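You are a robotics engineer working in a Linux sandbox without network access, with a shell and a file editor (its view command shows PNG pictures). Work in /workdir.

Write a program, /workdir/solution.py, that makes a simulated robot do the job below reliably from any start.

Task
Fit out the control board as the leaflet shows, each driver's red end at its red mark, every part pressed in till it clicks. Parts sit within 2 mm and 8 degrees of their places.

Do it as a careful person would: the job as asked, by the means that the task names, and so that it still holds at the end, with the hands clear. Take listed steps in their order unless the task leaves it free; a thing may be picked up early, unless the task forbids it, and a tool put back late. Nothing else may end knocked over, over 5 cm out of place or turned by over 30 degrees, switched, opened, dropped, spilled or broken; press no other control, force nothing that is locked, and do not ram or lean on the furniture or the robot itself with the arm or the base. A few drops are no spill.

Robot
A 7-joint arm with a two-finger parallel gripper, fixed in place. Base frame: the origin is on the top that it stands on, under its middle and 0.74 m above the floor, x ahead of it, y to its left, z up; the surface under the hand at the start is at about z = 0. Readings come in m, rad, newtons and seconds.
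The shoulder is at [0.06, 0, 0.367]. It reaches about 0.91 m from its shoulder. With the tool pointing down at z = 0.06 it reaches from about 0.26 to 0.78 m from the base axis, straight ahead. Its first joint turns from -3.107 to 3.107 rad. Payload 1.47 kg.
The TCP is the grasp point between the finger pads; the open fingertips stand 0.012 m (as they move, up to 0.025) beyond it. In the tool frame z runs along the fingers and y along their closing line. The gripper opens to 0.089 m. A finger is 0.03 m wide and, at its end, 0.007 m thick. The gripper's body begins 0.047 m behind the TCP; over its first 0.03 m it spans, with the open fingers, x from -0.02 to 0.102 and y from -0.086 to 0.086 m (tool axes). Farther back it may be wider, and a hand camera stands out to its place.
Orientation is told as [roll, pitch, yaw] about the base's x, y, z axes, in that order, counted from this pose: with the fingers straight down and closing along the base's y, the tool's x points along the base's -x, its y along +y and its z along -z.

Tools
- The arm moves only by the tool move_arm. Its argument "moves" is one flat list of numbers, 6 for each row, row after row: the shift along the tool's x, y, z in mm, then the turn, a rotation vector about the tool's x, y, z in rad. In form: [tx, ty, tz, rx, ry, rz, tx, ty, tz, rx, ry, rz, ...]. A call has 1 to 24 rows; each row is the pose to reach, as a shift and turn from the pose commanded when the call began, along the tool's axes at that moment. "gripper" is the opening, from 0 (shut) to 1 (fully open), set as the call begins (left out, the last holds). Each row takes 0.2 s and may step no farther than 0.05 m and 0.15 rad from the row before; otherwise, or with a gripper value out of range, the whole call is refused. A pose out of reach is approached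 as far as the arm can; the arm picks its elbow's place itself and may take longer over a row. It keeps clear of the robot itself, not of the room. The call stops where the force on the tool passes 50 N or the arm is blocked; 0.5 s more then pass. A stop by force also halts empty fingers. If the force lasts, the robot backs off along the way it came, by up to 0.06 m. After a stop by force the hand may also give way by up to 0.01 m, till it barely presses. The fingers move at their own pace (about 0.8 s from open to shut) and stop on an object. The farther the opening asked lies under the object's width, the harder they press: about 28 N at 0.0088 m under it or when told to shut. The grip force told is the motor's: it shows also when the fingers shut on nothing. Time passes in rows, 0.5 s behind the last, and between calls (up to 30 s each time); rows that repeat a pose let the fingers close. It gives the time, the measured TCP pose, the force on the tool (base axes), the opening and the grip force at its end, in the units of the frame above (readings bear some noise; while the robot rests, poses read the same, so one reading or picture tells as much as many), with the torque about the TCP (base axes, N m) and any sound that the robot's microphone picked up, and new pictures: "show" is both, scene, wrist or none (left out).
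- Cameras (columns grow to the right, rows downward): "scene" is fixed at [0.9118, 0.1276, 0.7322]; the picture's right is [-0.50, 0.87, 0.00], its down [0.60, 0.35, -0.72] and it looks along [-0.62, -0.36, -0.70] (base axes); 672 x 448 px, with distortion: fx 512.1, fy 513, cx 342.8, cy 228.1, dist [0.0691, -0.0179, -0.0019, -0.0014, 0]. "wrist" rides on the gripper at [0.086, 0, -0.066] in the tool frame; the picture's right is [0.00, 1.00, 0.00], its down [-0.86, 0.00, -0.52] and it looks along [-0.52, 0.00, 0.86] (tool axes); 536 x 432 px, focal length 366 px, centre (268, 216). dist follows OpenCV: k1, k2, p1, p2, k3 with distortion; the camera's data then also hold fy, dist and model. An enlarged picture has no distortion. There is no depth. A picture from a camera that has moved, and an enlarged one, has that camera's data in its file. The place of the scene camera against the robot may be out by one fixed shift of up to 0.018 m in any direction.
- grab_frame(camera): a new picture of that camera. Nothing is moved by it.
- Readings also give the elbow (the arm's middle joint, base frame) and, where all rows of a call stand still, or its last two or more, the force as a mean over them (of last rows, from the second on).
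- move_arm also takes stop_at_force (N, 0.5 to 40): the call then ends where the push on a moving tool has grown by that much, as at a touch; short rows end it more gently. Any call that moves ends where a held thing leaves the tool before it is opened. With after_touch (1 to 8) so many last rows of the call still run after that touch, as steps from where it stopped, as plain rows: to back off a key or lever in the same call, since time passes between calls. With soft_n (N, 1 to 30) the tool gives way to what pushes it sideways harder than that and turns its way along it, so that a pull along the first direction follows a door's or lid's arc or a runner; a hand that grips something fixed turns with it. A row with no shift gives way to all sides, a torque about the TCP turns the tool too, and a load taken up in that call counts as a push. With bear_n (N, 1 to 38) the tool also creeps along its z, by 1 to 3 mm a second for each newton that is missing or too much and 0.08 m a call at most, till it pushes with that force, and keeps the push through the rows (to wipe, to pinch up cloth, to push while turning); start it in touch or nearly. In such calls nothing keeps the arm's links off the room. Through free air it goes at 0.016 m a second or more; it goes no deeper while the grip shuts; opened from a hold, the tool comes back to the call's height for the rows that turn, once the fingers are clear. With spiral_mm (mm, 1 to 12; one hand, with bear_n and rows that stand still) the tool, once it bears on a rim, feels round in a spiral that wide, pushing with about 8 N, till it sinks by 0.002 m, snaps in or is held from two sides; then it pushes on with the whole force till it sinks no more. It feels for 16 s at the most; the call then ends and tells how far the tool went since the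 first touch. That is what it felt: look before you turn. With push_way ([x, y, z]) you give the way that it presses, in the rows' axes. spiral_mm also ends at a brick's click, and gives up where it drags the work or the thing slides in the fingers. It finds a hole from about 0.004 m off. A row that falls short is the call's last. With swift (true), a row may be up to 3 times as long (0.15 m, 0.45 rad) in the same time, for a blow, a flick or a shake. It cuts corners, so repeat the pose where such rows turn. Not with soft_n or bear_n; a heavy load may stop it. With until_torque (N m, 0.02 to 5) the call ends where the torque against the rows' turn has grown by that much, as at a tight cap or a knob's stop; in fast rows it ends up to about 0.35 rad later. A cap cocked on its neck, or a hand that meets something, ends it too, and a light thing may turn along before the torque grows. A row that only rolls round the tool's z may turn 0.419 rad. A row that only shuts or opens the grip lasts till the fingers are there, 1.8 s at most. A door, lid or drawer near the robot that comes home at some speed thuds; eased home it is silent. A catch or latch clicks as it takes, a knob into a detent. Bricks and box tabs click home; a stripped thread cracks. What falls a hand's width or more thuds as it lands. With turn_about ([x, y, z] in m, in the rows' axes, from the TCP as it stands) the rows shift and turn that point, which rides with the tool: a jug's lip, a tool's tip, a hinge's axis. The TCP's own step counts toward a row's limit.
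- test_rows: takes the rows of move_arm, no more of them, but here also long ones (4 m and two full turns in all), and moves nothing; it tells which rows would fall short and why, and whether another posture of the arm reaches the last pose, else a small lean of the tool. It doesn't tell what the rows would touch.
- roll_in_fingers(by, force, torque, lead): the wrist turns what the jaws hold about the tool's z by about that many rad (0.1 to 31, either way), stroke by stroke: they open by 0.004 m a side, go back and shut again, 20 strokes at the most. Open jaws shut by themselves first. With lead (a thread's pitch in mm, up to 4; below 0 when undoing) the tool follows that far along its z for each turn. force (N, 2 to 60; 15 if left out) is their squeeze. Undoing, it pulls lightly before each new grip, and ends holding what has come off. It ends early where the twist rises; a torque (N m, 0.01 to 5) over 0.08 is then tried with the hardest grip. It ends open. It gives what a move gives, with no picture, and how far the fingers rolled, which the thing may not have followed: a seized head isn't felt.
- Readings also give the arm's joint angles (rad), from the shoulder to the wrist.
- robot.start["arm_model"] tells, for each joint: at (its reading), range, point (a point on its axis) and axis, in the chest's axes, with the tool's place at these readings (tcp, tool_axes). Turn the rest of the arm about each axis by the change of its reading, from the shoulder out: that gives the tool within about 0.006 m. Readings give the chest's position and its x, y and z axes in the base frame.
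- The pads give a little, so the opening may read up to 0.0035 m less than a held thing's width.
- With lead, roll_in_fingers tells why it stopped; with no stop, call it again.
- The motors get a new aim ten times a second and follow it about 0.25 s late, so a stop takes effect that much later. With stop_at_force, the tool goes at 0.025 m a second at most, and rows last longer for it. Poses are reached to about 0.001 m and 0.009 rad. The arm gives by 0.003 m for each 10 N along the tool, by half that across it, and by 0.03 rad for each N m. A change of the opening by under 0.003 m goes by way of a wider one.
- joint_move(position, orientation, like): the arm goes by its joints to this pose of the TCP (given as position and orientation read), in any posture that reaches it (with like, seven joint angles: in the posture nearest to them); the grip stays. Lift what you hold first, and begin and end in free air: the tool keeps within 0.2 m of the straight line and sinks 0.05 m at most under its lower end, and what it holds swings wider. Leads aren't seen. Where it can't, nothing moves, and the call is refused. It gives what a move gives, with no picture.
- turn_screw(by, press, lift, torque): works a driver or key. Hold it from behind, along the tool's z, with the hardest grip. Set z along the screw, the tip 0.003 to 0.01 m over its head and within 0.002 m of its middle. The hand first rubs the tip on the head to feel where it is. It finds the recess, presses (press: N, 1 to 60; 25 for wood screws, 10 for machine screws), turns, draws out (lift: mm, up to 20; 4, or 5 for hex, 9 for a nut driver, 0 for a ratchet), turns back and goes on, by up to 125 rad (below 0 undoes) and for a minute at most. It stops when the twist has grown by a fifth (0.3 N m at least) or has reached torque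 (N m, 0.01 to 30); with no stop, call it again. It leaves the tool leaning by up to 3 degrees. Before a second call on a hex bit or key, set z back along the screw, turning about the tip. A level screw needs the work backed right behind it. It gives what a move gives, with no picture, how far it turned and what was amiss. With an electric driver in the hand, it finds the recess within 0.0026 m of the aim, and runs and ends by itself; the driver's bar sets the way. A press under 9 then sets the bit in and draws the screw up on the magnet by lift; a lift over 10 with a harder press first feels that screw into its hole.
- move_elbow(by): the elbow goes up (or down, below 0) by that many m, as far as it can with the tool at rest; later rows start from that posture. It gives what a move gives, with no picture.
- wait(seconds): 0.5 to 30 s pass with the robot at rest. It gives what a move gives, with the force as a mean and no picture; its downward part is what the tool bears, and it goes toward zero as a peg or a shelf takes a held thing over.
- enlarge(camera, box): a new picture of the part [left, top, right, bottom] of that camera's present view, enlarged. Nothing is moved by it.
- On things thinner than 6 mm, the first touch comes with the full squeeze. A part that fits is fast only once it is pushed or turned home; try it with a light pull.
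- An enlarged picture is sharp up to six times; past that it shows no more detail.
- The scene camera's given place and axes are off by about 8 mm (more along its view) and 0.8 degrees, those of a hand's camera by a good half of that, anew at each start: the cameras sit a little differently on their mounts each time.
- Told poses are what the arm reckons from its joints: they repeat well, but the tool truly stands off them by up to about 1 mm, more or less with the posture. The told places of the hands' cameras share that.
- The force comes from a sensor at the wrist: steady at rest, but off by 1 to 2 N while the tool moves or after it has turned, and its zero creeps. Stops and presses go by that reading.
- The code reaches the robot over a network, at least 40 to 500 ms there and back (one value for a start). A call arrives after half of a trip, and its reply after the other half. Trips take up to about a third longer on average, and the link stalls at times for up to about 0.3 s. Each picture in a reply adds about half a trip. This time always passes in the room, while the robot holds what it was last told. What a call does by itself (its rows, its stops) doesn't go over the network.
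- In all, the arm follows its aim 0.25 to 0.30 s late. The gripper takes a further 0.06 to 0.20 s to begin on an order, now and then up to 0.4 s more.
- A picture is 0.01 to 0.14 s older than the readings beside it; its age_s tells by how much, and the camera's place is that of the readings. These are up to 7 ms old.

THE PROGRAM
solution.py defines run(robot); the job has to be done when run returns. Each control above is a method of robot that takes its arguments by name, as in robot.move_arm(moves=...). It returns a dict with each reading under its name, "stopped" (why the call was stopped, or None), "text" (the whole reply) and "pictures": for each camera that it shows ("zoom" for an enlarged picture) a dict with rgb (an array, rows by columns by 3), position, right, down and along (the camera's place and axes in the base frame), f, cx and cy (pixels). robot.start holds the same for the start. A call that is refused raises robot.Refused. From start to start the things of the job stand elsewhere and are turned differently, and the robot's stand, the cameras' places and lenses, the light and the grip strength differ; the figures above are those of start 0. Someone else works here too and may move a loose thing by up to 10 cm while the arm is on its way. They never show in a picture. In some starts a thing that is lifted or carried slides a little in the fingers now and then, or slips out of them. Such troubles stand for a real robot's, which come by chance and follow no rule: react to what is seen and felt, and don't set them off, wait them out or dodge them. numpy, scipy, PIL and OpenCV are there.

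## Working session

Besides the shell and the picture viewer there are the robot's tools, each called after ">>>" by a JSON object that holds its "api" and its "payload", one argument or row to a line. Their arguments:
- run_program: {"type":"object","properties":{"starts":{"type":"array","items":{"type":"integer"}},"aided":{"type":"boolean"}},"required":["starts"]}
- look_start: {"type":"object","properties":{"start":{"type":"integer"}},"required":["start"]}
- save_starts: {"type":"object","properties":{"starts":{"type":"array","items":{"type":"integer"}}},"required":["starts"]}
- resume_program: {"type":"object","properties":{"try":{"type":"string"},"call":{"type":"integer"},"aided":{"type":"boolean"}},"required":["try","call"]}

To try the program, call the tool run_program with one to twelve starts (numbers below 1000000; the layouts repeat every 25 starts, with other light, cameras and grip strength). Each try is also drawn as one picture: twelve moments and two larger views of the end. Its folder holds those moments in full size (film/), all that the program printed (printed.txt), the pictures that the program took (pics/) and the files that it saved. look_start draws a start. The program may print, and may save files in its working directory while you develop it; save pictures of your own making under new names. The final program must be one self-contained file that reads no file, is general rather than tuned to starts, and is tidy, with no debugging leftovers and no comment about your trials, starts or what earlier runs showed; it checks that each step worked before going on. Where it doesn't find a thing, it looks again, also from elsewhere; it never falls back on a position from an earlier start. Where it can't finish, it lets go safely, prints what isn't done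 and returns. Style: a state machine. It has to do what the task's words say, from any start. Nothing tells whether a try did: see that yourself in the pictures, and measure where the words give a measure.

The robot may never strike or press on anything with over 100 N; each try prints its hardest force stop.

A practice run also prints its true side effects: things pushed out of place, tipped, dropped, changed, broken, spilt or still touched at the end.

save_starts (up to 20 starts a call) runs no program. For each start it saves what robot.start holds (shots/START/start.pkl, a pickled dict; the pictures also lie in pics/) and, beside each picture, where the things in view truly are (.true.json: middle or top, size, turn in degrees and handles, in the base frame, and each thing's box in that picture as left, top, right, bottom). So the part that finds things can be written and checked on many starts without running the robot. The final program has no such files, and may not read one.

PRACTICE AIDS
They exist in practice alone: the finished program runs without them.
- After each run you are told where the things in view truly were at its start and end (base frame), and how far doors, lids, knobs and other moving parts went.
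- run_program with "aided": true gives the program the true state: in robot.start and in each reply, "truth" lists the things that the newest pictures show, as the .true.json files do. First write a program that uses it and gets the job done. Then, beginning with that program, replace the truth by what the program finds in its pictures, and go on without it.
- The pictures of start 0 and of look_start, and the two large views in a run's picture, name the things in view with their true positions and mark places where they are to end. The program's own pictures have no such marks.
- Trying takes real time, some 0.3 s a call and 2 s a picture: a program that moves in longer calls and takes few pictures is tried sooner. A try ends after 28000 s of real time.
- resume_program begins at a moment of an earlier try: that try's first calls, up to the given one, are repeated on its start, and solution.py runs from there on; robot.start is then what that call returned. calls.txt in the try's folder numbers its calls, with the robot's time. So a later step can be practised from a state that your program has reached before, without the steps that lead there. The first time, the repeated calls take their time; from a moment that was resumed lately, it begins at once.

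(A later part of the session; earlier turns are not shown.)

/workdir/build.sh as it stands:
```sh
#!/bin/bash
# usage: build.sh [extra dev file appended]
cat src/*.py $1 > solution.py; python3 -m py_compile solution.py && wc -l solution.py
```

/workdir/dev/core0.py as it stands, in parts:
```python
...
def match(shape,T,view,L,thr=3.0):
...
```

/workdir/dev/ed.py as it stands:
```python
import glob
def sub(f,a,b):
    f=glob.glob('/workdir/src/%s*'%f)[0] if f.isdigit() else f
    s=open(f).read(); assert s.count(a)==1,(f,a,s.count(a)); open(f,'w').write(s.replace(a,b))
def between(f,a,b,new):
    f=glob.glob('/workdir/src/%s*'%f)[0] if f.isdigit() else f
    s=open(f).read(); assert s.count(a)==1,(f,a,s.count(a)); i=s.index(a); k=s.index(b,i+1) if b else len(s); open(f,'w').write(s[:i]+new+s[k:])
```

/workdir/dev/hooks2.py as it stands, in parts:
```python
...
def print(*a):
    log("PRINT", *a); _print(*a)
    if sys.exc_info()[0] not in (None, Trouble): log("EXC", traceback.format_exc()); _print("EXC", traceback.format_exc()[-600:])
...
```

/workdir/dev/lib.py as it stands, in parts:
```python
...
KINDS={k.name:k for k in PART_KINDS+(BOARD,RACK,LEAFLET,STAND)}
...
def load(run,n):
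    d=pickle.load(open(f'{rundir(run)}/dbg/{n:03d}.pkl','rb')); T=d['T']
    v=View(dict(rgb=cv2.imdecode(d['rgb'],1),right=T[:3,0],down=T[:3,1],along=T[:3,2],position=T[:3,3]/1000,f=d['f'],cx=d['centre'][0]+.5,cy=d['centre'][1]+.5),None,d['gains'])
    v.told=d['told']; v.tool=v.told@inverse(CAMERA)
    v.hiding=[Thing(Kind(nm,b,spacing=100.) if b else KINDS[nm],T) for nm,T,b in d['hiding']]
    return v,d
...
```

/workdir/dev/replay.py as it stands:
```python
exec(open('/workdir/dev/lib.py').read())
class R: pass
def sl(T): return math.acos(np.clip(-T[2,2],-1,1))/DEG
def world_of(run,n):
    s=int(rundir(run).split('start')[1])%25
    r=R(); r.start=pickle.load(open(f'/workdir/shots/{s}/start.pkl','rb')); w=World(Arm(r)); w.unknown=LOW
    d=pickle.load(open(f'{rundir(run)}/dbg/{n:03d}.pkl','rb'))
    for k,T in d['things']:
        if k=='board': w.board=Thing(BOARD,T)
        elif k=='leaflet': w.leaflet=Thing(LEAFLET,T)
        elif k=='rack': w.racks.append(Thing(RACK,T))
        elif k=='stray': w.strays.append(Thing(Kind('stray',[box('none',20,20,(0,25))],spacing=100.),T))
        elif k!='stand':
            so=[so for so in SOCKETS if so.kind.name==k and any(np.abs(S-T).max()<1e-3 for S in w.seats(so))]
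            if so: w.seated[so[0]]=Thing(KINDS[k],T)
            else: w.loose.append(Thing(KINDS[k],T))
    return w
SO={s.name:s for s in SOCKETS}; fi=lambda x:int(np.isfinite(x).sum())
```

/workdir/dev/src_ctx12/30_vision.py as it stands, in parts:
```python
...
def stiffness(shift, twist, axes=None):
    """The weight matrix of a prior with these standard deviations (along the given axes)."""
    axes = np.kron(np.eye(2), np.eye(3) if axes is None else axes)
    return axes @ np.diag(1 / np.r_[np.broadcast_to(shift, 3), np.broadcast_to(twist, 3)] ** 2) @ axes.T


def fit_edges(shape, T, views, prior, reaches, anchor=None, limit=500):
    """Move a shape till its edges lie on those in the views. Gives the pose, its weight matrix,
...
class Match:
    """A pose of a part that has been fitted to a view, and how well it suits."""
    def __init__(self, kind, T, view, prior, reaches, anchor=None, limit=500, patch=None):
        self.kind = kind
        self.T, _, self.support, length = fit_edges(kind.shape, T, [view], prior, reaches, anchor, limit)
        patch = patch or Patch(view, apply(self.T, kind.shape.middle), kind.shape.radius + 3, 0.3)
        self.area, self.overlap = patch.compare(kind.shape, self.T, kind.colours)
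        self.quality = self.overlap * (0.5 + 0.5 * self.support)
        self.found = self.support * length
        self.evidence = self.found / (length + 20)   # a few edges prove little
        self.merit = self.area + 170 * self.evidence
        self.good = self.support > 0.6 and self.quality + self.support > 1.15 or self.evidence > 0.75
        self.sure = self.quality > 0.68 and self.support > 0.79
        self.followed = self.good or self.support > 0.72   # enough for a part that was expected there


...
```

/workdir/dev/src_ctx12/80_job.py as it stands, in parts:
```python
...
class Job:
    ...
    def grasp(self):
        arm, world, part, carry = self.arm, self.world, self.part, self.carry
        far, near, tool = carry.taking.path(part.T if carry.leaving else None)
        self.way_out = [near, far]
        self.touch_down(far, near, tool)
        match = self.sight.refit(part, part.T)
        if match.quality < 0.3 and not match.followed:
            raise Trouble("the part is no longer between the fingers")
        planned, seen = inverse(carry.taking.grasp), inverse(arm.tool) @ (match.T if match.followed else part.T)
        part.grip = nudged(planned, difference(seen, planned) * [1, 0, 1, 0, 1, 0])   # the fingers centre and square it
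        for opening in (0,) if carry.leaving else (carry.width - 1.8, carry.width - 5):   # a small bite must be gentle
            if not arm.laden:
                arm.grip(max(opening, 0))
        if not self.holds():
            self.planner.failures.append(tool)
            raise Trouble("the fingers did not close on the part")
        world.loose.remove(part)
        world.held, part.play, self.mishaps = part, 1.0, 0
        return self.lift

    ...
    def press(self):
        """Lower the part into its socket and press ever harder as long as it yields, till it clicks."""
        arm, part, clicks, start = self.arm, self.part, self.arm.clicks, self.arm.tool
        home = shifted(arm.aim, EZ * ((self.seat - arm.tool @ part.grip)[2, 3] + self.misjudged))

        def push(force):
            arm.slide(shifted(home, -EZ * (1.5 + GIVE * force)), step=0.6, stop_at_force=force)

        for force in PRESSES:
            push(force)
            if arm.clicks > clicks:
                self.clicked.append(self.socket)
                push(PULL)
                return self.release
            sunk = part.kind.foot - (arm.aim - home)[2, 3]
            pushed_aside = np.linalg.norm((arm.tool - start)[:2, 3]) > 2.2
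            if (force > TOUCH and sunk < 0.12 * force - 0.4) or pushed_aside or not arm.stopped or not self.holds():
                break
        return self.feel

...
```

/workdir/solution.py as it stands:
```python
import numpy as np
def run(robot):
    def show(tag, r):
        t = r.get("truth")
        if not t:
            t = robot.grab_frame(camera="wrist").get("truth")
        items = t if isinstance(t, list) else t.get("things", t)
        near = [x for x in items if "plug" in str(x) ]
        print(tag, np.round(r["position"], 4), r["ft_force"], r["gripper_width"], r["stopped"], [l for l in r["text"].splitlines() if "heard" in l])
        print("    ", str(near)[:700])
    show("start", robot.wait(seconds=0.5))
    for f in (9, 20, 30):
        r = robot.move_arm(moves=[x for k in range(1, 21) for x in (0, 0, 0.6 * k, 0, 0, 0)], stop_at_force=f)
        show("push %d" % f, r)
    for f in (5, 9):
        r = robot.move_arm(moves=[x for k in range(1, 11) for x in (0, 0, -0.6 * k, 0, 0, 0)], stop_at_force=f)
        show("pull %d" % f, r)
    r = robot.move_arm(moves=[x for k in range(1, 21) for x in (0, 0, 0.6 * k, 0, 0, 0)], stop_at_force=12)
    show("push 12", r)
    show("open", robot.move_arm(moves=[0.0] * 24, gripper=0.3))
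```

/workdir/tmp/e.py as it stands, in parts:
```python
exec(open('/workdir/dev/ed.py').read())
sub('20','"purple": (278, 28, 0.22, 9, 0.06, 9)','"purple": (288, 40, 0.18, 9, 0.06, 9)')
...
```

```bash
cd /workdir; cat src/70_plan.py
```

```text
# ----------------------------------------------------------------------------
# Planning: how to hold a part, and where to set it down for a new hold.
# ----------------------------------------------------------------------------

SPARE = 7.0               # the fingers open this much wider than a part
LIFT, STANDOFF = 15.0, 35.0   # a part is raised by the first, then taken away by the second
REGRASP = 2.0             # the cost of setting a part down on the way


class Grasps:
    """Many ways to hold a kind of part: the tool's poses in the part's frame, the openings, the costs.
    Grasps with the same orientation share a stance."""

    DEPTHS, SIDEWAYS = (0.35, 0.5, 0.62, 0.72, 0.8, 0.87, 1.05), (0, -5, 5, -9, 9, -13, 13)

    def __init__(self, kind):
        body, angles, rows = kind.solid.with_berth(0), np.arange(-24, 24) * 7.5 * DEG, []
        shares = np.linspace(-0.96, 0.96, 25)
        for (index, axis, cost), sign, k in itertools.product(kind.handles, (1, -1), range(len(angles))):
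            half, closing, side = body.half[index], sign * np.eye(3)[axis], np.eye(3)[1 - axis]
            along = math.sin(angles[k]) * side - math.cos(angles[k]) * EZ
            R, width = np.column_stack([np.cross(closing, along), closing, along]), 2 * half[axis]
            x, _, z = (((shares[:, None, None] * side + shares[:, None] * EZ) * half).reshape(-1, 3) @ R).T
            for share, sideways in itertools.product(self.DEPTHS, self.SIDEWAYS):
                depth = (2 * share - 1) * (np.abs(along) @ half)
                pinched = x[(np.abs(x - sideways) < 15) & (z < depth) & (z > depth - 36)]
                area = 4 * half[1 - axis] * half[2] * len(pinched) / len(x)
                if area > 18:
                    T = pose(R, body.middle[index] + R @ (sideways, 0, depth - fingertip(width)))
                    rows.append((T, width, cost + 40 / area + 0.04 * abs(pinched.mean() - sideways),
                                 4 * k + 2 * axis + (sign > 0)))
        self.poses, self.width, self.cost, self.stance = map(np.array, zip(*rows))
        fits = self.room(np.eye(4), body, np.ones(len(rows), bool), wider=2.4) > 1.0
        self.poses, self.width, self.cost, self.stance = (np.array(column)[fits] for column in zip(*rows))
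        self.slack = np.zeros(len(self.poses))   # how far each may cut into the berths

    def plus(self, grasp, width):
        """These grasps and, as the last, the one in which a part is being held."""
        more = copy.copy(self)
        more.poses = np.concatenate([self.poses, grasp[None]])
        more.width, more.cost = np.append(self.width, width), np.append(self.cost, 0)
        more.stance, more.slack = np.append(self.stance, self.stance.max() + 1), np.append(self.slack, 0.6)
        return more

    def room(self, T, obstacles, among, wider=0.0, sweep=0.0):
        """The room round the hand in each grasp of a part at T."""
        room, obstacles = np.full(len(self.poses), -1.0), obstacles.near(T[:3, 3], 270)
        for width in np.unique(self.width[among]):
            chosen = among & (self.width == width)
            room[chosen] = hand(width + wider, sweep).solid.clearance(T @ self.poses[chosen], obstacles)
        return room

    def crowding(self, T, obstacles, among):
        """What each grasp of a part at T costs for its slant and for want of room."""
        slant = np.arccos(np.clip(-self.poses[:, :3, 2] @ T[2, :3], -1, 1))
        room = self.room(T, obstacles, among & (slant < 76 * DEG), sweep=SPARE) + self.slack
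        return np.where(room > 0, 0.8 * (1 - room / 3) ** 2 + 0.5 * slant ** 2, np.inf)


@functools.cache
def grasps_of(kind):
    return Grasps(kind)


class Place:
    """A pose that a part may have, and what each grasp costs there. A goal ends the plan.
    A part that is let go in a tipped pose falls back into its rest."""

    def __init__(self, T, costs, toll=0.0, goal=False, checked=True):
        self.T, self.costs, self.toll, self.goal, self.checked, self.rest = T, costs, toll, goal, checked, None


class Approach:
    """The way of the tool to a part: from far, by near, to the grasp."""

    def __init__(self, part_pose, grasp, up, away, joints):
        self.part_pose, self.grasp, self.up, self.away, self.joints = part_pose, grasp, up, away, joints

    def path(self, part_pose=None):
        tool = (self.part_pose if part_pose is None else part_pose) @ self.grasp
        return shifted(tool, LIFT * self.up + STANDOFF * self.away), shifted(tool, LIFT * self.up), tool


class Carry:
    """One carry of a part: the width at which it is held, the approaches for taking and for leaving it
    (None if it is just to be laid down), and whether it ends in the socket."""

    def __init__(self, width, taking, leaving, final):
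        self.width, self.taking, self.leaving, self.final = width, taking, leaving, final


class Planner:
    def __init__(self, world):
        self.world, self.failures = world, []   # poses of the tool in which something went wrong

    def plan(self, part, socket, regrasp=REGRASP, width=None):
        """The next carry of a part toward its socket, or with no socket to a free spot; None if there is none.
        A part that is in the hand comes with the width at which it is held."""
        world, kind = self.world, part.kind
        grasps, obstacles = grasps_of(kind), world.obstacles(part)
        if width:
            grasps = grasps.plus(inverse(part.grip), width)
            start = Place(None, np.r_[np.full(len(grasps.cost) - 1, np.inf), 0])
        else:
            start = Place(part.T, self.rate(grasps, part.T, obstacles))
        places = [self.seat(grasps, T, obstacles) for T in world.seats(socket)] if socket else []
        direct = min(((start.costs + grasps.cost + p.costs).min() for p in places), default=np.inf)
        for widen in (0, 1, 2)[int(direct > start.costs.min() + regrasp + 2):1 + 2 * np.isfinite(start.costs).any()]:
            if widen == 1:
                places += self.stations(part, grasps, obstacles, regrasp, goal=not socket)
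            if widen == 2:
                places += self.tipped(part.kind, grasps, places, obstacles)
            while chain := self.cheapest(grasps, start, places):
                approaches = self.checked(kind, grasps, chain, obstacles)
                if approaches:
                    return Carry(grasps.width[chain[0][1]], *approaches[:2], bool(socket) and len(chain) == 2)
        return None

    def covering(self, socket, part):
        """Another thing that lies in the way into a socket, if there is one."""
        way = np.array([shifted(self.world.seats(socket)[0], z * EZ) for z in (socket.kind.foot, LIFT, 2 * LIFT, 0)])
        return next((other for other in self.world.loose + self.world.strays if other is not part
                     and socket.kind.solid.clearance(way, other.kind.solid.at(other.T)).min() < 0), None)

    def neighbours(self, part, socket):
        """Other loose parts close to this one or to its socket, the nearest first."""
        places = [part.middle] + ([self.world.seats(socket)[0][:3, 3]] if socket else [])
        distances = {other: np.linalg.norm(other.middle - places, axis=1).min() for other in self.world.loose}
        return sorted((other for other in distances if other is not part and distances[other] < 45), key=distances.get)

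    def checked(self, kind, grasps, chain, obstacles):
        """The approaches along a chain. If one is wanting, the costs are put right and None is given."""
        approaches = []
        for place, g in chain:
            if not place.checked:
                place.costs, place.checked = self.rate(grasps, place.T, obstacles), True
                return None
            in_hand, grasp, width = place.T is None, grasps.poses[g], grasps.width[g]
            approaches.append(None if in_hand else self.approach(kind.solid, place.T, grasp, width, obstacles))
            if not in_hand and approaches[-1] is None:
                alike = np.linalg.norm(grasps.poses[:, :3, 3] - grasp[:3, 3], axis=1) < 12
                place.costs[alike & (grasps.stance == grasps.stance[g])] = np.inf
                return None
        return approaches

    @staticmethod
    def cheapest(grasps, start, places):
        """The cheapest chain of up to four carries from the start to a goal, as (place, grasp) for each
        taking and leaving; None if there is none."""
        if not places:
            return None
        tolls, goals = np.array([p.toll for p in places]), np.array([p.goal for p in places])
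        leaving, taking = np.float32([p.costs for p in places]), np.float32([(p.rest or p).costs for p in places])
        levels = [np.where(goals, tolls, np.inf)]   # the cost from each place on, with so many carries left
        for _ in range(3):
            holding = grasps.cost + (leaving + levels[-1][:, None]).min(0)
            levels.append(tolls + np.where(goals, 0, (taking + holding).min(1)))
        chain, here = [], start
        while not here.goal:
            total = leaving + levels.pop()[:, None] + here.costs + grasps.cost
            k, g = np.unravel_index(total.argmin(), total.shape)
            if not np.isfinite(total[k, g]):
                return None
            chain += [(here, g), (places[k], g)]
            here = places[k].rest or places[k]
        return chain

    def rate(self, grasps, T, obstacles, among=True):
        """What each grasp of a part at T costs; the more, the oftener one like it has failed there."""
        alike = 1 + 2 * math.cos(20 * DEG)   # the trace of a turn by that angle
        failed = sum(np.einsum("nij,ij->n", grasps.poses[:, :3, :3], T[:3, :3].T @ tool[:3, :3]) > alike
                     for tool in self.failures if np.linalg.norm(tool[:3, 3] - T[:3, 3]) < 60)
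        return self.with_reach(grasps, [T], grasps.crowding(T, obstacles, among) + 1.2 * failed ** 2, obstacles)[0]

    def with_reach(self, grasps, poses, costs, obstacles):
        """The costs of the grasps at each of the poses, with the awkwardness of the arm added."""
        order = np.argsort(costs)[:np.isfinite(costs).sum()]
        stances, first = np.unique(grasps.stance[order], return_index=True)
        awkward = np.full((len(poses), grasps.stance.max() + 1), np.inf)
        if len(stances):
            tools = np.concatenate([T @ grasps.poses[order[first]] for T in poses])
            awkward[:, stances] = self.world.postures(tools, obstacles)[1].reshape(len(poses), -1)
        return costs + awkward[:, grasps.stance]

    def seat(self, grasps, T, obstacles):
        """The socket as a goal. Upright grasps are liked, and those that leave the camera a view of it."""
        lean = np.arccos(np.clip(-grasps.poses[:, 2, 2], -1, 1))
        rays = unit((T @ grasps.poses @ CAMERA)[:, :3, 3] - T[:3, 3])
        sightlines = T[:3, 3] + 4 * EZ + np.array([18, 28, 38])[:, None, None] * rays
        hidden = obstacles.near(T[:3, 3], 60).distances(sightlines).min((0, 2)) < 0
        costs = self.rate(grasps, T, obstacles, lean < 50 * DEG) + 2 * (lean / (20 * DEG)) ** 2 + 0.5 * hidden
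        return Place(T, costs, goal=True)

    def stations(self, part, grasps, obstacles, toll, goal):
        """Where the part could be set down: on free spots of the table, or flat over a rack's corner."""
        spots, places = self.free_spots(part), []
        groups = [([flat_pose(*spot[:2], yaw) @ rest for spot in spots for yaw in np.arange(8) * math.pi / 4],
                   TABLE, 0.1 / steady) for rest, steady in part.kind.rests if steady > 7 * DEG]
        if self.world.racks and not goal:
            corners = [rack.T @ flat_pose(x * RACK.shape.high[0], y * RACK.shape.high[1], math.atan2(y, x), RACK_TOP)
                       for rack in self.world.racks for x in (-1, 1) for y in (-1, 1)]
            support = Solid.joined([TABLE, RACK.solid.at(self.world.racks[0].T)])
            groups += [([T @ perch for T in corners], support, 0.2) for perch in part.kind.perches]
        for poses, support, risk in groups:
            rough = self.with_reach(grasps, poses, grasps.crowding(poses[0], support, True) + 0.1, obstacles)
            places += [Place(T, costs, toll + risk, goal, False) for T, costs in zip(poses, rough)]
        others = self.world.obstacles(part, *self.world.racks)
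        return [p for p in places if np.isfinite(p.costs).any() and others.distances(p.T[:3, 3] + 30 * EZ).min() > 25]

    def tipped(self, kind, grasps, stations, obstacles):
        """More stations: those on the table, with the part tipped no farther than it falls back from."""
        places = []
        for (rest, steady), axis in itertools.product(kind.rests, (EX, -EX, EY, -EY)):
            level = [p for p in stations if p.toll and np.allclose(p.T[2], rest[2])]
            if level and steady > 15 * DEG and abs(rest[2, :3] @ axis) < 0.3:
                tip = pose(turn(axis * min(0.62 * steady, 20 * DEG)))
                poses = [shifted(p.T @ tip, -EZ * kind.lowest(p.T @ tip)) for p in level]
                rough = self.with_reach(grasps, poses, grasps.crowding(poses[0], TABLE, True) + 0.1, obstacles)
                for station, T, costs in zip(level, poses, rough):
                    places.append(Place(T, costs, station.toll + 0.3, station.goal, False))
                    places[-1].rest = station
        return places

    def openness(self, spots, part):
        """How well spots on the table suit a part: by the room round them, by easy reach, and far from the edges."""
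        world = self.world
        room = Solid.joined([t.kind.solid.at(t.T) for t in world.things(part)]).distances(spots + 10 * EZ).min(-1)
        radius = np.linalg.norm((spots - world.arm.kinematics.points[0])[..., :2], axis=-1)
        return np.minimum(room, 110) - 0.4 * np.maximum(np.abs(radius - 460) - 60, 0) - 0.6 * world.outside(spots, 140)

    def free_spots(self, part):
        """Two open spots on the table, well apart."""
        board, ((x0, y0), (x1, y1)) = self.world.board, WORK_AREA
        spots = apply(board.T, [(x, y, 0) for x in range(x0, x1, 15) for y in range(y0, y1, 15)])
        merit = self.openness(spots, part) - 0.03 * np.linalg.norm(spots - board.middle, axis=1)
        first = spots[merit.argmax()]
        return first, spots[np.where(np.linalg.norm(spots - first, axis=1) > 170, merit, -np.inf).argmax()]

    def approach(self, load, T, grasp, width, obstacles, up=EZ):
        """A free way to and from a grasp, for the hand and its load: straight from above, or else along the fingers."""
        world, tool, empty = self.world, T @ grasp, hand(width, SPARE).solid
        laden = Solid.joined([empty, load.at(inverse(grasp))])
        (joints,), (awkward,) = world.postures(tool[None], obstacles)
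        rising = np.array([shifted(tool, share * LIFT * up) for share in (0.25, 0.5, 0.75)])
        if not np.isfinite(awkward) or empty.clearance(rising, obstacles).min() <= 0:
            return None
        for away in (EZ, -tool[:3, 2], unit(-tool[:3, 2] * [1, 1, 0.3])):
            leaving = np.array([shifted(tool, LIFT * up + share * STANDOFF * away) for share in np.linspace(0, 1, 6)])
            postures, awkward = world.arm.kinematics.inverse(leaving, near=joints)
            room = laden.clearance(leaving, obstacles, 8.0)
            if (np.isfinite(awkward).all() and room.min() > 0 and room[-1] > 6
                    and world.arm_clearance(postures, obstacles).min() > 3):
                return Approach(T, grasp, up, away, postures[-1])
        return None

    def grounded(self, part):
        """A part's pose, raised to the table or the board if it was seen to be below that."""
        floor = PCB_TOP if over(self.world.board, part.middle, -8) and part.middle[2] > PCB_TOP else 0
        return shifted(part.T, EZ * max(floor - part.kind.lowest(part.T), 0))

    def pinches(self, kind, T, choices, obstacles):
        """Rough pinches of a part at T, for choices of (yaw, lean, pitch, sideways, depth): the tool's poses, the
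        widths, the costs and the room. Small bites cost more, and so do tapering ones and those in which the pads
        do not bear on faces, or not opposite each other."""
        middle, R = apply(T, kind.shape.middle), Rotation.from_euler("ZXY", choices[:, :3]).as_matrix() @ FINGERS_DOWN
        x, y, z = np.moveaxis(np.float32((apply(T, kind.skin) - middle) @ R), 2, 0)
        askew = 1 - np.abs(R[:, :, 1] @ T[:3, :3]).max(1)
        sideways, tips = np.float32(choices[:, 3]), np.float32(choices[:, 4] + z.min(1))
        inside = np.minimum(15 - np.abs(x - sideways[:, None]), tips[:, None] - z)
        ends, core = (np.array([np.where(inside > rim, y, 99).min(1), np.where(inside > rim, y, -99).max(1)])
                      for rim in (-0.7, 1.0))
        bearing = np.float32((inside > -0.7) & (np.abs(y - ends[..., None]) < 1.0))
        skew = np.hypot(*(np.subtract(*(bearing * c).sum(2) / np.maximum(bearing.sum(2), 1)) for c in (x, z)))
        widths, taper = np.maximum(ends[1] - ends[0], 1).round(), np.abs(ends - core).sum(0)
        costs = (10 / np.sqrt(1 + (inside > 0).sum(1)) + 0.6 * taper + 4 * skew / widths + 5 * askew
                 + 9 * (widths < 4) + 0.5 * choices[:, 2] ** 2 + 4 * choices[:, 1] ** 2)
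        places = np.c_[sideways, ends.mean(0), tips - [fingertip(width) for width in widths]]
        poses, room = np.array([pose(a, middle + a @ b) for a, b in zip(R, places)]), np.full(len(R), -99.0)
        for width in np.unique(widths[costs < 6]):
            chosen = (widths == width) & (costs < 6)
            room[chosen] = hand(width, SPARE).solid.clearance(poses[chosen], obstacles)
        for tool in self.failures:
            costs += 1.2 * (np.linalg.norm((poses - tool)[:, :3] * [40, 40, 40, 1], axis=(1, 2)) < 20)
        return poses, widths, costs + np.maximum(1.5 - room, 0) * np.where(room > 0, 0.5, 1.5), room

    def pluck(self, part):
        """A carry that only gets a part out of a tight place, pinched at whatever stands out; None if there is none.
        The pinch is found by trying many at random, and then ever closer round the best."""
        world, random, found = self.world, np.random.default_rng(len(self.failures)), []
        T, obstacles = self.grounded(part), world.obstacles(part)
        nearby = obstacles.near(part.middle, 270)
        choices = random.uniform((0, -0.3, -0.8, -22, 2), (2 * math.pi, 0.3, 1.1, 22, 20), (16000, 5))
        for spread in (1.0, 0.7, 0.5, 0.35, 0.25, 0.15, 0):
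            batches = (self.pinches(part.kind, T, batch, nearby) for batch in np.array_split(choices, 32))
            poses, widths, costs, room = (np.concatenate(x) for x in zip(*batches))
            good = np.argsort(costs)[:800]
            costs = costs[good] + 0.3 * world.postures(poses[good], obstacles)[1]
            found.append((poses[good], widths[good], costs, room[good]))
            best = choices[good[np.argsort(costs)[:150]]].repeat(16, 0)
            choices = best + spread * random.normal(size=best.shape) * (0.15, 0.06, 0.12, 2.5, 2.0)
        poses, widths, costs, room = (np.concatenate(x) for x in zip(*found))
        costs[room < -0.3], load = np.inf, part.kind.solid.with_berth(-2)
        for _ in range(40):
            k = costs.argmin()
            if costs[k] > 7:
                break
            for up in (EZ, -poses[k, :3, 2]):
                if taking := self.approach(load, T, inverse(T) @ poses[k], widths[k], obstacles, up):
                    return Carry(widths[k], taking, None, False)
            costs[np.linalg.norm((poses - poses[k])[:, :3, :3], axis=(1, 2)) < 0.25] = np.inf
        return None

    def strokes(self, part):
        """Pushes that take a part toward open ground, the best first: (direction, length, gain)."""
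        others, body = self.world.obstacles(part), part.kind.solid.with_berth(0)
        lengths, found = np.arange(0, 131, 10.0), []
        for angle in np.arange(24) * 15 * DEG:
            way = turn(EZ * angle) @ EX
            room = body.clearance(np.array([shifted(part.T, 2 * EZ + s * way) for s in lengths]), others)
            free = np.minimum.accumulate(room) > min(room[0], 1.0) - 0.4
            merit = self.openness(part.middle * [1, 1, 0] + lengths[:, None] * way, part)
            gain = np.where(free & (lengths > 15), merit - merit[0] - 0.05 * lengths, -np.inf)
            if np.isfinite(gain).any():
                found.append((way, lengths[gain.argmax()], gain.max()))
        return sorted(found, key=lambda stroke: -stroke[2])

    def rake(self, part):
        """A push of the shut fingers against a part that cannot be grasped where it lies: the tool's poses
        above the start, at the start and at the end, and the posture for the first. None if there is none."""
        world, shut = self.world, hand(0)
        others, every = (world.obstacles(*without).near(part.middle, 400) for without in ([part], []))
        corners = shut.shape.corners.reshape(-1, 3)
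        foot = part.middle * [1, 1, 0] + EZ * (max(part.kind.lowest(part.T), 0) + 1.2)
        starts, costs = [], []   # for a push along x
        rolls, pitches = (0, -15, 15, -25, 25, -33, 33, -42, 42), (0, -12, 12, -25, 25)
        for roll, pitch, side in itertools.product(rolls, pitches, (-1, 1)):
            R = turn(EX * pitch * DEG) @ turn(EY * roll * DEG) @ turn(EZ * side * math.pi / 2) @ FINGERS_DOWN
            points = corners @ R.T
            low = points[points[:, 2] < points[:, 2].min() + 3]
            edge = np.array([low[:, 0].max(), (low[:, 1].min() + low[:, 1].max()) / 2, low[:, 2].min()])
            for aside, back in itertools.product((0, -5, 5, -10, 10), (9, 12, 15, 18, 22, 28, 36)):
                starts.append(pose(R, np.array([-back, aside, 0]) - edge))
                costs.append(abs(roll) / 40 + abs(pitch) / 12 + abs(aside) / (4 if pitch else 8) + back / 30)
        for way, length, _ in self.strokes(part):
            poses, cost = flat_pose(*foot[:2], heading(way), foot[2]) @ np.array(starts), np.array(costs)
            for tool in self.failures:
                cost[np.linalg.norm(poses[:, :3, 3] - tool[:3, 3], axis=1) < 8] = np.inf
            stroke = (length + 8) * way
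            for shift in [z * EZ for z in (0, 10, 25, 50)] + [share * stroke for share in np.linspace(0.1, 1, 10)]:
                poses, cost = poses[np.isfinite(cost)], cost[np.isfinite(cost)]
                obstacles = others if shift @ way > 0 else every
                cost[shut.solid.clearance(pose(position=shift) @ poses, obstacles) < 0.3] = np.inf
            best = np.argsort(cost)[:np.isfinite(cost).sum()]
            best = best[np.unique(poses[best, :3, :3].round(3), axis=0, return_index=True)[1]]
            if len(best):
                paths = np.stack([pose(position=shift) @ poses[best] for shift in (50 * EZ, 0 * EZ, stroke)], 1)
                joints, awkward = world.postures(paths.reshape(-1, 4, 4), others)
                total = cost[best] + awkward.reshape(-1, 3).max(1)
                if np.isfinite(total).any():
                    return paths[total.argmin()], joints[3 * total.argmin()]
        return None
```

```bash
cd /workdir; cat src/50_world.py; grep -n "STAND" -A8 src/20_models.py | head -40
```

```text
# ----------------------------------------------------------------------------
# What is known of the bench, and moving through it.
# ----------------------------------------------------------------------------

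TALL, LOW = 280.0, 42.0   # nothing on the bench is higher than the first, no loose thing higher than the second
MARGIN = 12.0             # the room that is kept on the way; half of it will do where there is no other
SWEEPS = np.array([700, 700, 500, 500, 250, 250, 110])   # how far, at most, one rad of each joint moves the hand


class Thing:
    def __init__(self, kind, T):
        self.kind, self.T = kind, T

    @property
    def middle(self):
        return apply(self.T, self.kind.shape.middle)


class World:
    def __init__(self, arm):
        self.arm, self.stand = arm, Thing(STAND, np.eye(4))
        self.board = self.leaflet = None
        self.racks, self.loose, self.strays = [], [], []
        self.seated = {}       # socket: part
        self.held = None       # a part; its grip is its pose in the tool's frame, its play the doubt along y
        self.random = np.random.default_rng(0)
        self.unknown = TALL    # below this height there may be things that have not been seen

    def things(self, *without):
        every = [self.stand, self.board, self.leaflet, *self.racks, *self.loose, *self.strays, *self.seated.values()]
        return [t for t in every if t is not None and t not in without]

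    def obstacles(self, *without, floor=0.0):
        solids = [t.kind.solid.at(t.T) for t in self.things(*without)]
        solids.append(Solid.of([box("none", 4000, 4000, (-100, floor))], 0.3))
        if self.board:
            solids.append(FENCE.solid.at(self.board.T))
        return Solid.joined(solids)

    def outside(self, points, rim=0):
        """How far points lie outside of the work area; with a rim, outside of its inner part."""
        local = apply(inverse(self.board.T), points)[..., :2]
        return np.linalg.norm(local - np.clip(local, *(WORK_AREA + [[rim], [-rim]])), axis=-1)

    def wanted(self):
        """The kinds of part that the board still lacks."""
        return list(dict.fromkeys(socket.kind for socket in SOCKETS if socket not in self.seated))

    def seats(self, socket):
        """The poses that a part may have in a socket."""
        return [self.board.T @ socket.seat @ flat_pose(0, 0, yaw) for yaw in (0, math.pi)[:1 + socket.kind.symmetric]]

    def hand(self):
        """The hand as it is now, with what it holds."""
        solids = [hand(round(self.arm.opening)).solid]
        return Solid.joined(solids + ([self.held.kind.solid.at(self.held.grip)] if self.held else []))

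    def arm_clearance(self, joints, obstacles):
        middles, radii = self.arm.kinematics.balls(joints)
        return (obstacles.distances(middles).min(2) - radii).min(1)

    def postures(self, poses, obstacles):
        """Joint angles for the poses and how awkward they are; infinitely so where the arm has no room."""
        joints, awkward = self.arm.kinematics.inverse(poses)
        return joints, np.where(self.arm_clearance(joints, obstacles) > 5, awkward, np.inf)

    def room(self, joints, moving, obstacles):
        """The room that the arm and the hand have in each of the postures."""
        poses = self.arm.kinematics.forward(joints)[0]
        return np.minimum(moving.clearance(poses, obstacles, 15.0), self.arm_clearance(joints, obstacles))

    def passable(self, start, end, moving, obstacles, margin):
        """Whether there is room on the way from one posture to another; less will do near the ends."""
        joints = np.linspace(start, end, min(int(np.abs(end - start) @ SWEEPS / margin) + 3, 160))
        room, places = self.room(joints, moving, obstacles), self.arm.kinematics.forward(joints)[0][:, :3, 3]
        way = np.r_[0, np.linalg.norm(np.diff(places, axis=0), axis=1).cumsum()]
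        return (room > np.minimum(margin, np.minimum(room[0] + 0.1 * way, room[-1] + 0.1 * (way[-1] - way))) - 1).all()

    def aloft(self, joints):
        """This posture, and postures ever higher above it and nearer to the middle of the arm's reach."""
        kinematics, found = self.arm.kinematics, [joints]
        T = kinematics.forward(joints[None])[0][0]
        radial = (T[:3, 3] - kinematics.points[0]) * [1, 1, 0]
        inward = unit(radial) * np.clip(np.linalg.norm(radial), 330, 500) - radial
        upright, top = rotvec(aligning(T[:3, 2], -EZ)), max(380 - T[2, 3], 190)
        for rise, share, alike in ((40, 0, True), (90, 0, True), (90, 0.3, True), (top, 0.2, True), (180, 0.6, True),
                                   (top, 1, True), (180, 0.6, False), (top, 1, False)):
            goal = nudged(T, np.r_[rise * EZ + share * inward, share * upright])
            (higher,), (awkward,) = kinematics.inverse(goal[None], near=found[-1] if alike else None)
            if np.isfinite(awkward):
                found.append(higher)
        return found

    def along_line(self, start, end):
        """Postures between two others in which the tool is a little above the straight line."""
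        kinematics = self.arm.kinematics
        first, last = kinematics.forward(np.array([start, end]))[0][:, :3, 3]
        count = int(np.abs(end - start) @ SWEEPS / 250) + 3
        blends = np.tile(np.linspace(start, end, count)[1:-1], (3, 1))
        goals = kinematics.forward(blends)[0]
        goals[:, :3, 3] = np.concatenate([np.linspace(first, last, count)[1:-1] + rise * EZ for rise in (8, 25, 55)])
        joints, awkward = kinematics.inverse(goals, near=blends)
        return joints[np.isfinite(awkward)]

    def best_way(self, stops, moving, obstacles, margin):
        """The best free way from the first stop to the second, by any of the others; None if none is found.
        With a part in the hand, short and low legs are liked, so that it does not fall far if it slips."""
        stops = np.concatenate([stops[:2], stops[2:][self.room(stops[2:], moving, obstacles) > margin - 4]])
        spans, heights = np.abs(stops[:, None] - stops) @ SWEEPS, self.arm.kinematics.forward(stops)[0][:, 2, 3]
        costs = 150 + spans * (1 + bool(self.held) * (spans / 1600 + (heights[:, None] + heights) / 200))
        free = functools.cache(lambda a, b: self.passable(stops[a], stops[b], moving, obstacles, margin))
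        for _ in range(150):
            onward, a, way = dijkstra(costs, indices=1, return_predecessors=True)[1], 0, []
            while onward[a] >= 0 and free(a, onward[a]):
                a = onward[a]
                way.append(stops[a])
            if onward[a] < 0:
                return way or None
            costs[onward[a], a] = np.inf
        return None

    def route(self, end):
        """A free way to a posture, as a list of postures; None if there is none."""
        start, moving, obstacles = self.arm.joints, self.hand(), self.obstacles(floor=self.unknown)
        if not self.held and self.passable(start, end, moving, obstacles, MARGIN):
            return [end]
        high = np.array([start, end, *self.aloft(start)[1:], *self.aloft(end)[1:]])
        every = np.concatenate([high, self.along_line(start, end)])
        strewn = np.clip(self.random.normal(self.random.choice(every, 40), 0.15), *self.arm.kinematics.limits)
        for stops, share in ((every, 1), (high, 1), (high, 0.5), (np.concatenate([every, strewn]), 0.5)):
            if way := self.best_way(stops, moving, obstacles, share * MARGIN):
                return way
        return None

    def travel(self, goal, joints):
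        """Take the tool to a pose, in the given posture. Tells whether a way was found."""
        way = self.route(joints)
        return way is not None and all(self.swing(q, goal if q is way[-1] else None) for q in way)

    def swing(self, joints, goal=None, splits=2):
        arm = self.arm
        self.check_hold()
        if arm.swing(arm.kinematics.forward(joints[None])[0][0] if goal is None else goal, joints):
            return True
        halfway = (arm.joints + joints) / 2
        return splits > 0 and self.swing(halfway, None, splits - 1) and self.swing(joints, goal, splits - 1)

    def check_hold(self):
        if self.held and self.arm.stopped:
            self.arm.rest()
        if self.held and not self.arm.laden:
            raise Trouble("the part has slipped out of the fingers")
212:STAND = Kind("stand", [box("black", 274, (-130, 210), (67, 101)), box("grey", 220, 110, (0, 67)),
213-                       box("grey", 184, 184, (0, 67)), box("grey", 110, 220, (0, 67)),
214-                       box("white", span(60, 104), 104, (101, 330)), box("white", (-50, 10), 70, (101, 170)),
215-                       box("black", span(-80, 60), span(150, 60), (0, 1200))], berth=3.0, spacing=50.0)
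216-
217-# In the board's frame: the part of the bench that belongs to this job. The arm stays inside FENCE.
218-WORK_AREA = np.array([[-430, -300], [520, 300]])
219-FENCE = Kind("fence", [box("none", 3000, (390, 500), (0, 1500)), box("none", (610, 700), 3000, (0, 1500)),
220-                       box("none", (-1500, -545), (180, 400), (0, 285)), box("none", (-1500, -520), 3000, (0, 70))],
```

```bash
cd /workdir; python3 - <<'EOF'
exec(open('/workdir/dev/ed.py').read())
sub('30', """        self.T, _, self.support, length = fit_edges(kind.shape, T, [view], prior, reaches, anchor, limit)
""", """        self.T, _, self.support, length = fit_edges(kind.shape, T, [view], prior, reaches, anchor, limit)
        self.hidden = length < 15   # by known things
""")
sub('80', """        if match.quality < 0.3 and not match.followed:
            raise""", """        if match.quality < 0.3 and not match.followed and not match.hidden:
            self.planner.failures.append(tool)
            raise""")
sub('80', """                push(PULL)
                return self.release""", """                push(force + 5)   # it clicks a little before it is home
                return self.release""")
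EOF
sed -i 's/^exec.*$//' /dev/null; cat dev/lib.py dev/replay.py | head -60; grep -n "PRESS\b" runs/03[5-6]_start*/log.txt | awk '{print $3,$4}' | grep "^PRESS" | sort | uniq -c
```

```text
import glob,pickle,time,sys,os,json
for _f in sorted(glob.glob('/workdir/src/*.py')): exec(compile(open(_f).read(),_f,'exec'))
np.set_printoptions(precision=2,suppress=True,linewidth=170)
PART_KINDS=(AXIS_DRIVER, EXTRUDER_DRIVER, RED_FUSE, YELLOW_FUSE, NARROW_PLUG, WIDE_PLUG, RELAY, STICK)
KINDS={k.name:k for k in PART_KINDS+(BOARD,RACK,LEAFLET,STAND)}
def rundir(r): return glob.glob('/workdir/runs/'+(r if '_' in str(r) else '%03d*'%int(r)))[0]
def load(run,n):
    d=pickle.load(open(f'{rundir(run)}/dbg/{n:03d}.pkl','rb')); T=d['T']
    v=View(dict(rgb=cv2.imdecode(d['rgb'],1),right=T[:3,0],down=T[:3,1],along=T[:3,2],position=T[:3,3]/1000,f=d['f'],cx=d['centre'][0]+.5,cy=d['centre'][1]+.5),None,d['gains'])
    v.told=d['told']; v.tool=v.told@inverse(CAMERA)
    v.hiding=[Thing(Kind(nm,b,spacing=100.) if b else KINDS[nm],T) for nm,T,b in d['hiding']]
    return v,d
def draw(view,items,k=1,C=0,text=''):
    im=np.ascontiguousarray((255*np.clip(view.rgb*(view.gains/255),0,1)**.75).astype('u1'))
    if k!=1: im=cv2.resize(im,None,fx=k,fy=k,interpolation=cv2.INTER_CUBIC)
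    for shape,T in items:
        e=Edges(shape,T,view,5000)
        for p in (view.project(apply(T,e.points))+.5)*k-.5: cv2.circle(im,tuple(int(round(v*16)) for v in p),10,(255,0,255),-1,cv2.LINE_AA,4)
    out=np.zeros((432*k,536*k,3),'u1'); im=im[:432*k,:536*k]; out[:im.shape[0],:im.shape[1]]=im
    if C: out=out[(216-C//2)*k:(216+C//2)*k,(268-C//2)*k:(268+C//2)*k].copy()
    cv2.putText(out,text,(3,14),0,0.5,(255,255,0),1); return out
def sheet(ims,cols,name='tmp/a.png',sc=1):
    ims=list(ims)
    while len(ims)%cols: ims.append(0*ims[0])
    im=np.vstack([np.hstack(ims[i:i+cols]) for i in range(0,len(ims),cols)])[:,:,::-1]
    cv2.imwrite(name,im if sc==1 else cv2.resize(im,None,fx=sc,fy=sc,interpolation=cv2.INTER_AREA))
def fitdims(build,P0,views,Ts,reaches=(1,.7,.5,.35,.25,.25),sig=1.0,zsig=1.5,spacing=0.7,priors=None):
    """fit named dims of a boxes() builder to views, each with own pose"""
    keys=list(P0); p0=np.array([P0[k] for k in keys],float); p=p0.copy(); Ts=list(Ts); T0=list(Ts); n=len(p)
    mk=lambda p:build(type('o',(),dict(zip(keys,p))))
    for reach in reaches:
        sh=Shape(mk(p),spacing); H=np.eye(n)/sig**2; g=(p-p0)/sig**2; keep=[]
        dlo=[];dhi=[];db=[]
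        for i in range(n):
            q=p.copy(); q[i]+=1e-3; B=mk(q); dlo.append((np.array([b[1] for b in B])-sh.lo)/1e-3); dhi.append((np.array([b[2] for b in B])-sh.hi)/1e-3); db.append((np.array([b[3] for b in B])-sh.bevel)/1e-3)
        dlo,dhi,db=map(np.array,(dlo,dhi,db))
        for k,v in enumerate(views):
            pr=stiffness((2,2,zsig),0.05,v.T[:3,:3]) if priors is None else priors[k]
            Ts[k]=T=fit_edges(sh,Ts[k],[v],pr,(reach,),T0[k],2000)[0]
            e=Edges(sh,T,v,2000)
            if len(e.index)<6: continue
            e.search(T,reach); r,J=e.linearised(T); b=sh.edge_box[e.index]; s=sh.share[e.index]
            dP=dlo[:,b]*(1-s)+dhi[:,b]*s+e.rounding*db[:,b,None]
            Jd=np.einsum('pnk,nk->np',dP,J[:,:3]@T[:3,:3]); w=0.1*e.weight/(max(e.reach/4,.5)**2+r**2)
            A=(J.T*w)@J+pr; Bm=(J.T*w)@Jd; gp=(J.T*w)@r+pr@difference(T,T0[k])
            H+=(Jd.T*w)@Jd-Bm.T@np.linalg.solve(A,Bm); g+=(Jd.T*w)@r-Bm.T@np.linalg.solve(A,gp)
        p=p-np.linalg.solve(H,g)
    print({k:(round(float(a),2),round(float(s),2)) for k,a,s in zip(keys,p,np.sqrt(np.diag(np.linalg.inv(H))))})
    return Shape(mk(p),spacing),Ts
def unpack(d):
    T=d['T']
    v=View(dict(rgb=cv2.imdecode(d['rgb'],1),right=T[:3,0],down=T[:3,1],along=T[:3,2],position=T[:3,3]/1000,f=d['f'],cx=d['centre'][0]+.5,cy=d['centre'][1]+.5),None,d['gains'])
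    v.told=d['told']; v.tool=v.told@inverse(CAMERA)
    v.hiding=[Thing(Kind(nm,b,spacing=100.) if b else KINDS[nm],T) for nm,T,b in d['hiding']]
    return v
def fitshared(build,P0,groups,reaches=(1.5,1,.7,.5,.35,.25,.25),sig=1.0,vs=0.2,spacing=0.7):
    """groups: [T, views]; shared pose per group, small shift per view"""
    keys=list(P0); p0=np.array([P0[k] for k in keys],float); p=p0.copy(); n=len(p); mk=lambda p:build(type('o',(),dict(zip(keys,p))))
    Ts=[g[0] for g in groups]; S=[np.zeros((len(g[1]),3)) for g in groups]; N=n+6*len(groups)+3*sum(len(s) for s in S)
    for reach in reaches:
    112 PRESS 11
     97 PRESS 15
     48 PRESS 19
    191 PRESS 4
    112 PRESS 7
    191 PRESS 9.0sed: couldn't edit /dev/null: not a regular file
```

```bash
cd /workdir; ./build.sh "dev/hooks.py dev/hooks2.py" && python3 -c "import ast;ast.parse(open('solution.py').read())" && grep -n "hidden" solution.py | head; export OMP_NUM_THREADS=1; cat > tmp/t.py <<'EOF'
exec(open('/workdir/dev/lib.py').read())
for n in (85, 92, 93):
    v, d = load('036_start105', n)
    m = Match(KINDS[d['kind']], d['guess'], v, stiffness(2, .02), (0.8, .5), limit=900)
    print(n, m.hidden, m.quality, m.followed)
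EOF
python3 tmp/t.py
```

```text
2551 solution.py
543:    def hidden_from(self, rays):
550:        seen[seen] = self.hidden_from(points[seen] - self.eye) > 1
573:        index = index[view.hidden_from(apply(T, shape.edge[index]) - view.eye) > 0.994]
669:        self.hidden, backdrop = (x.reshape(self.uv.shape[:2]) for x in hits)
671:        self.usable = view.shows(self.uv) & (self.hidden > (middle - view.eye) @ view.T[:3, 2])
686:        seen = np.isfinite(depth) & (depth < self.hidden[window].ravel())
776:        self.hidden = length < 15   # by known things
1747:        hidden = obstacles.near(T[:3, 3], 60).distances(sightlines).min((0, 2)) < 0
1748:        costs = self.rate(grasps, T, obstacles, lean < 50 * DEG) + 2 * (lean / (20 * DEG)) ** 2 + 0.5 * hidden
2155:        if match.quality < 0.3 and not match.followed and not match.hidden:
85 False 0.0 False
92 False 0.6959344367360527 True
93 True 0.0 False
```

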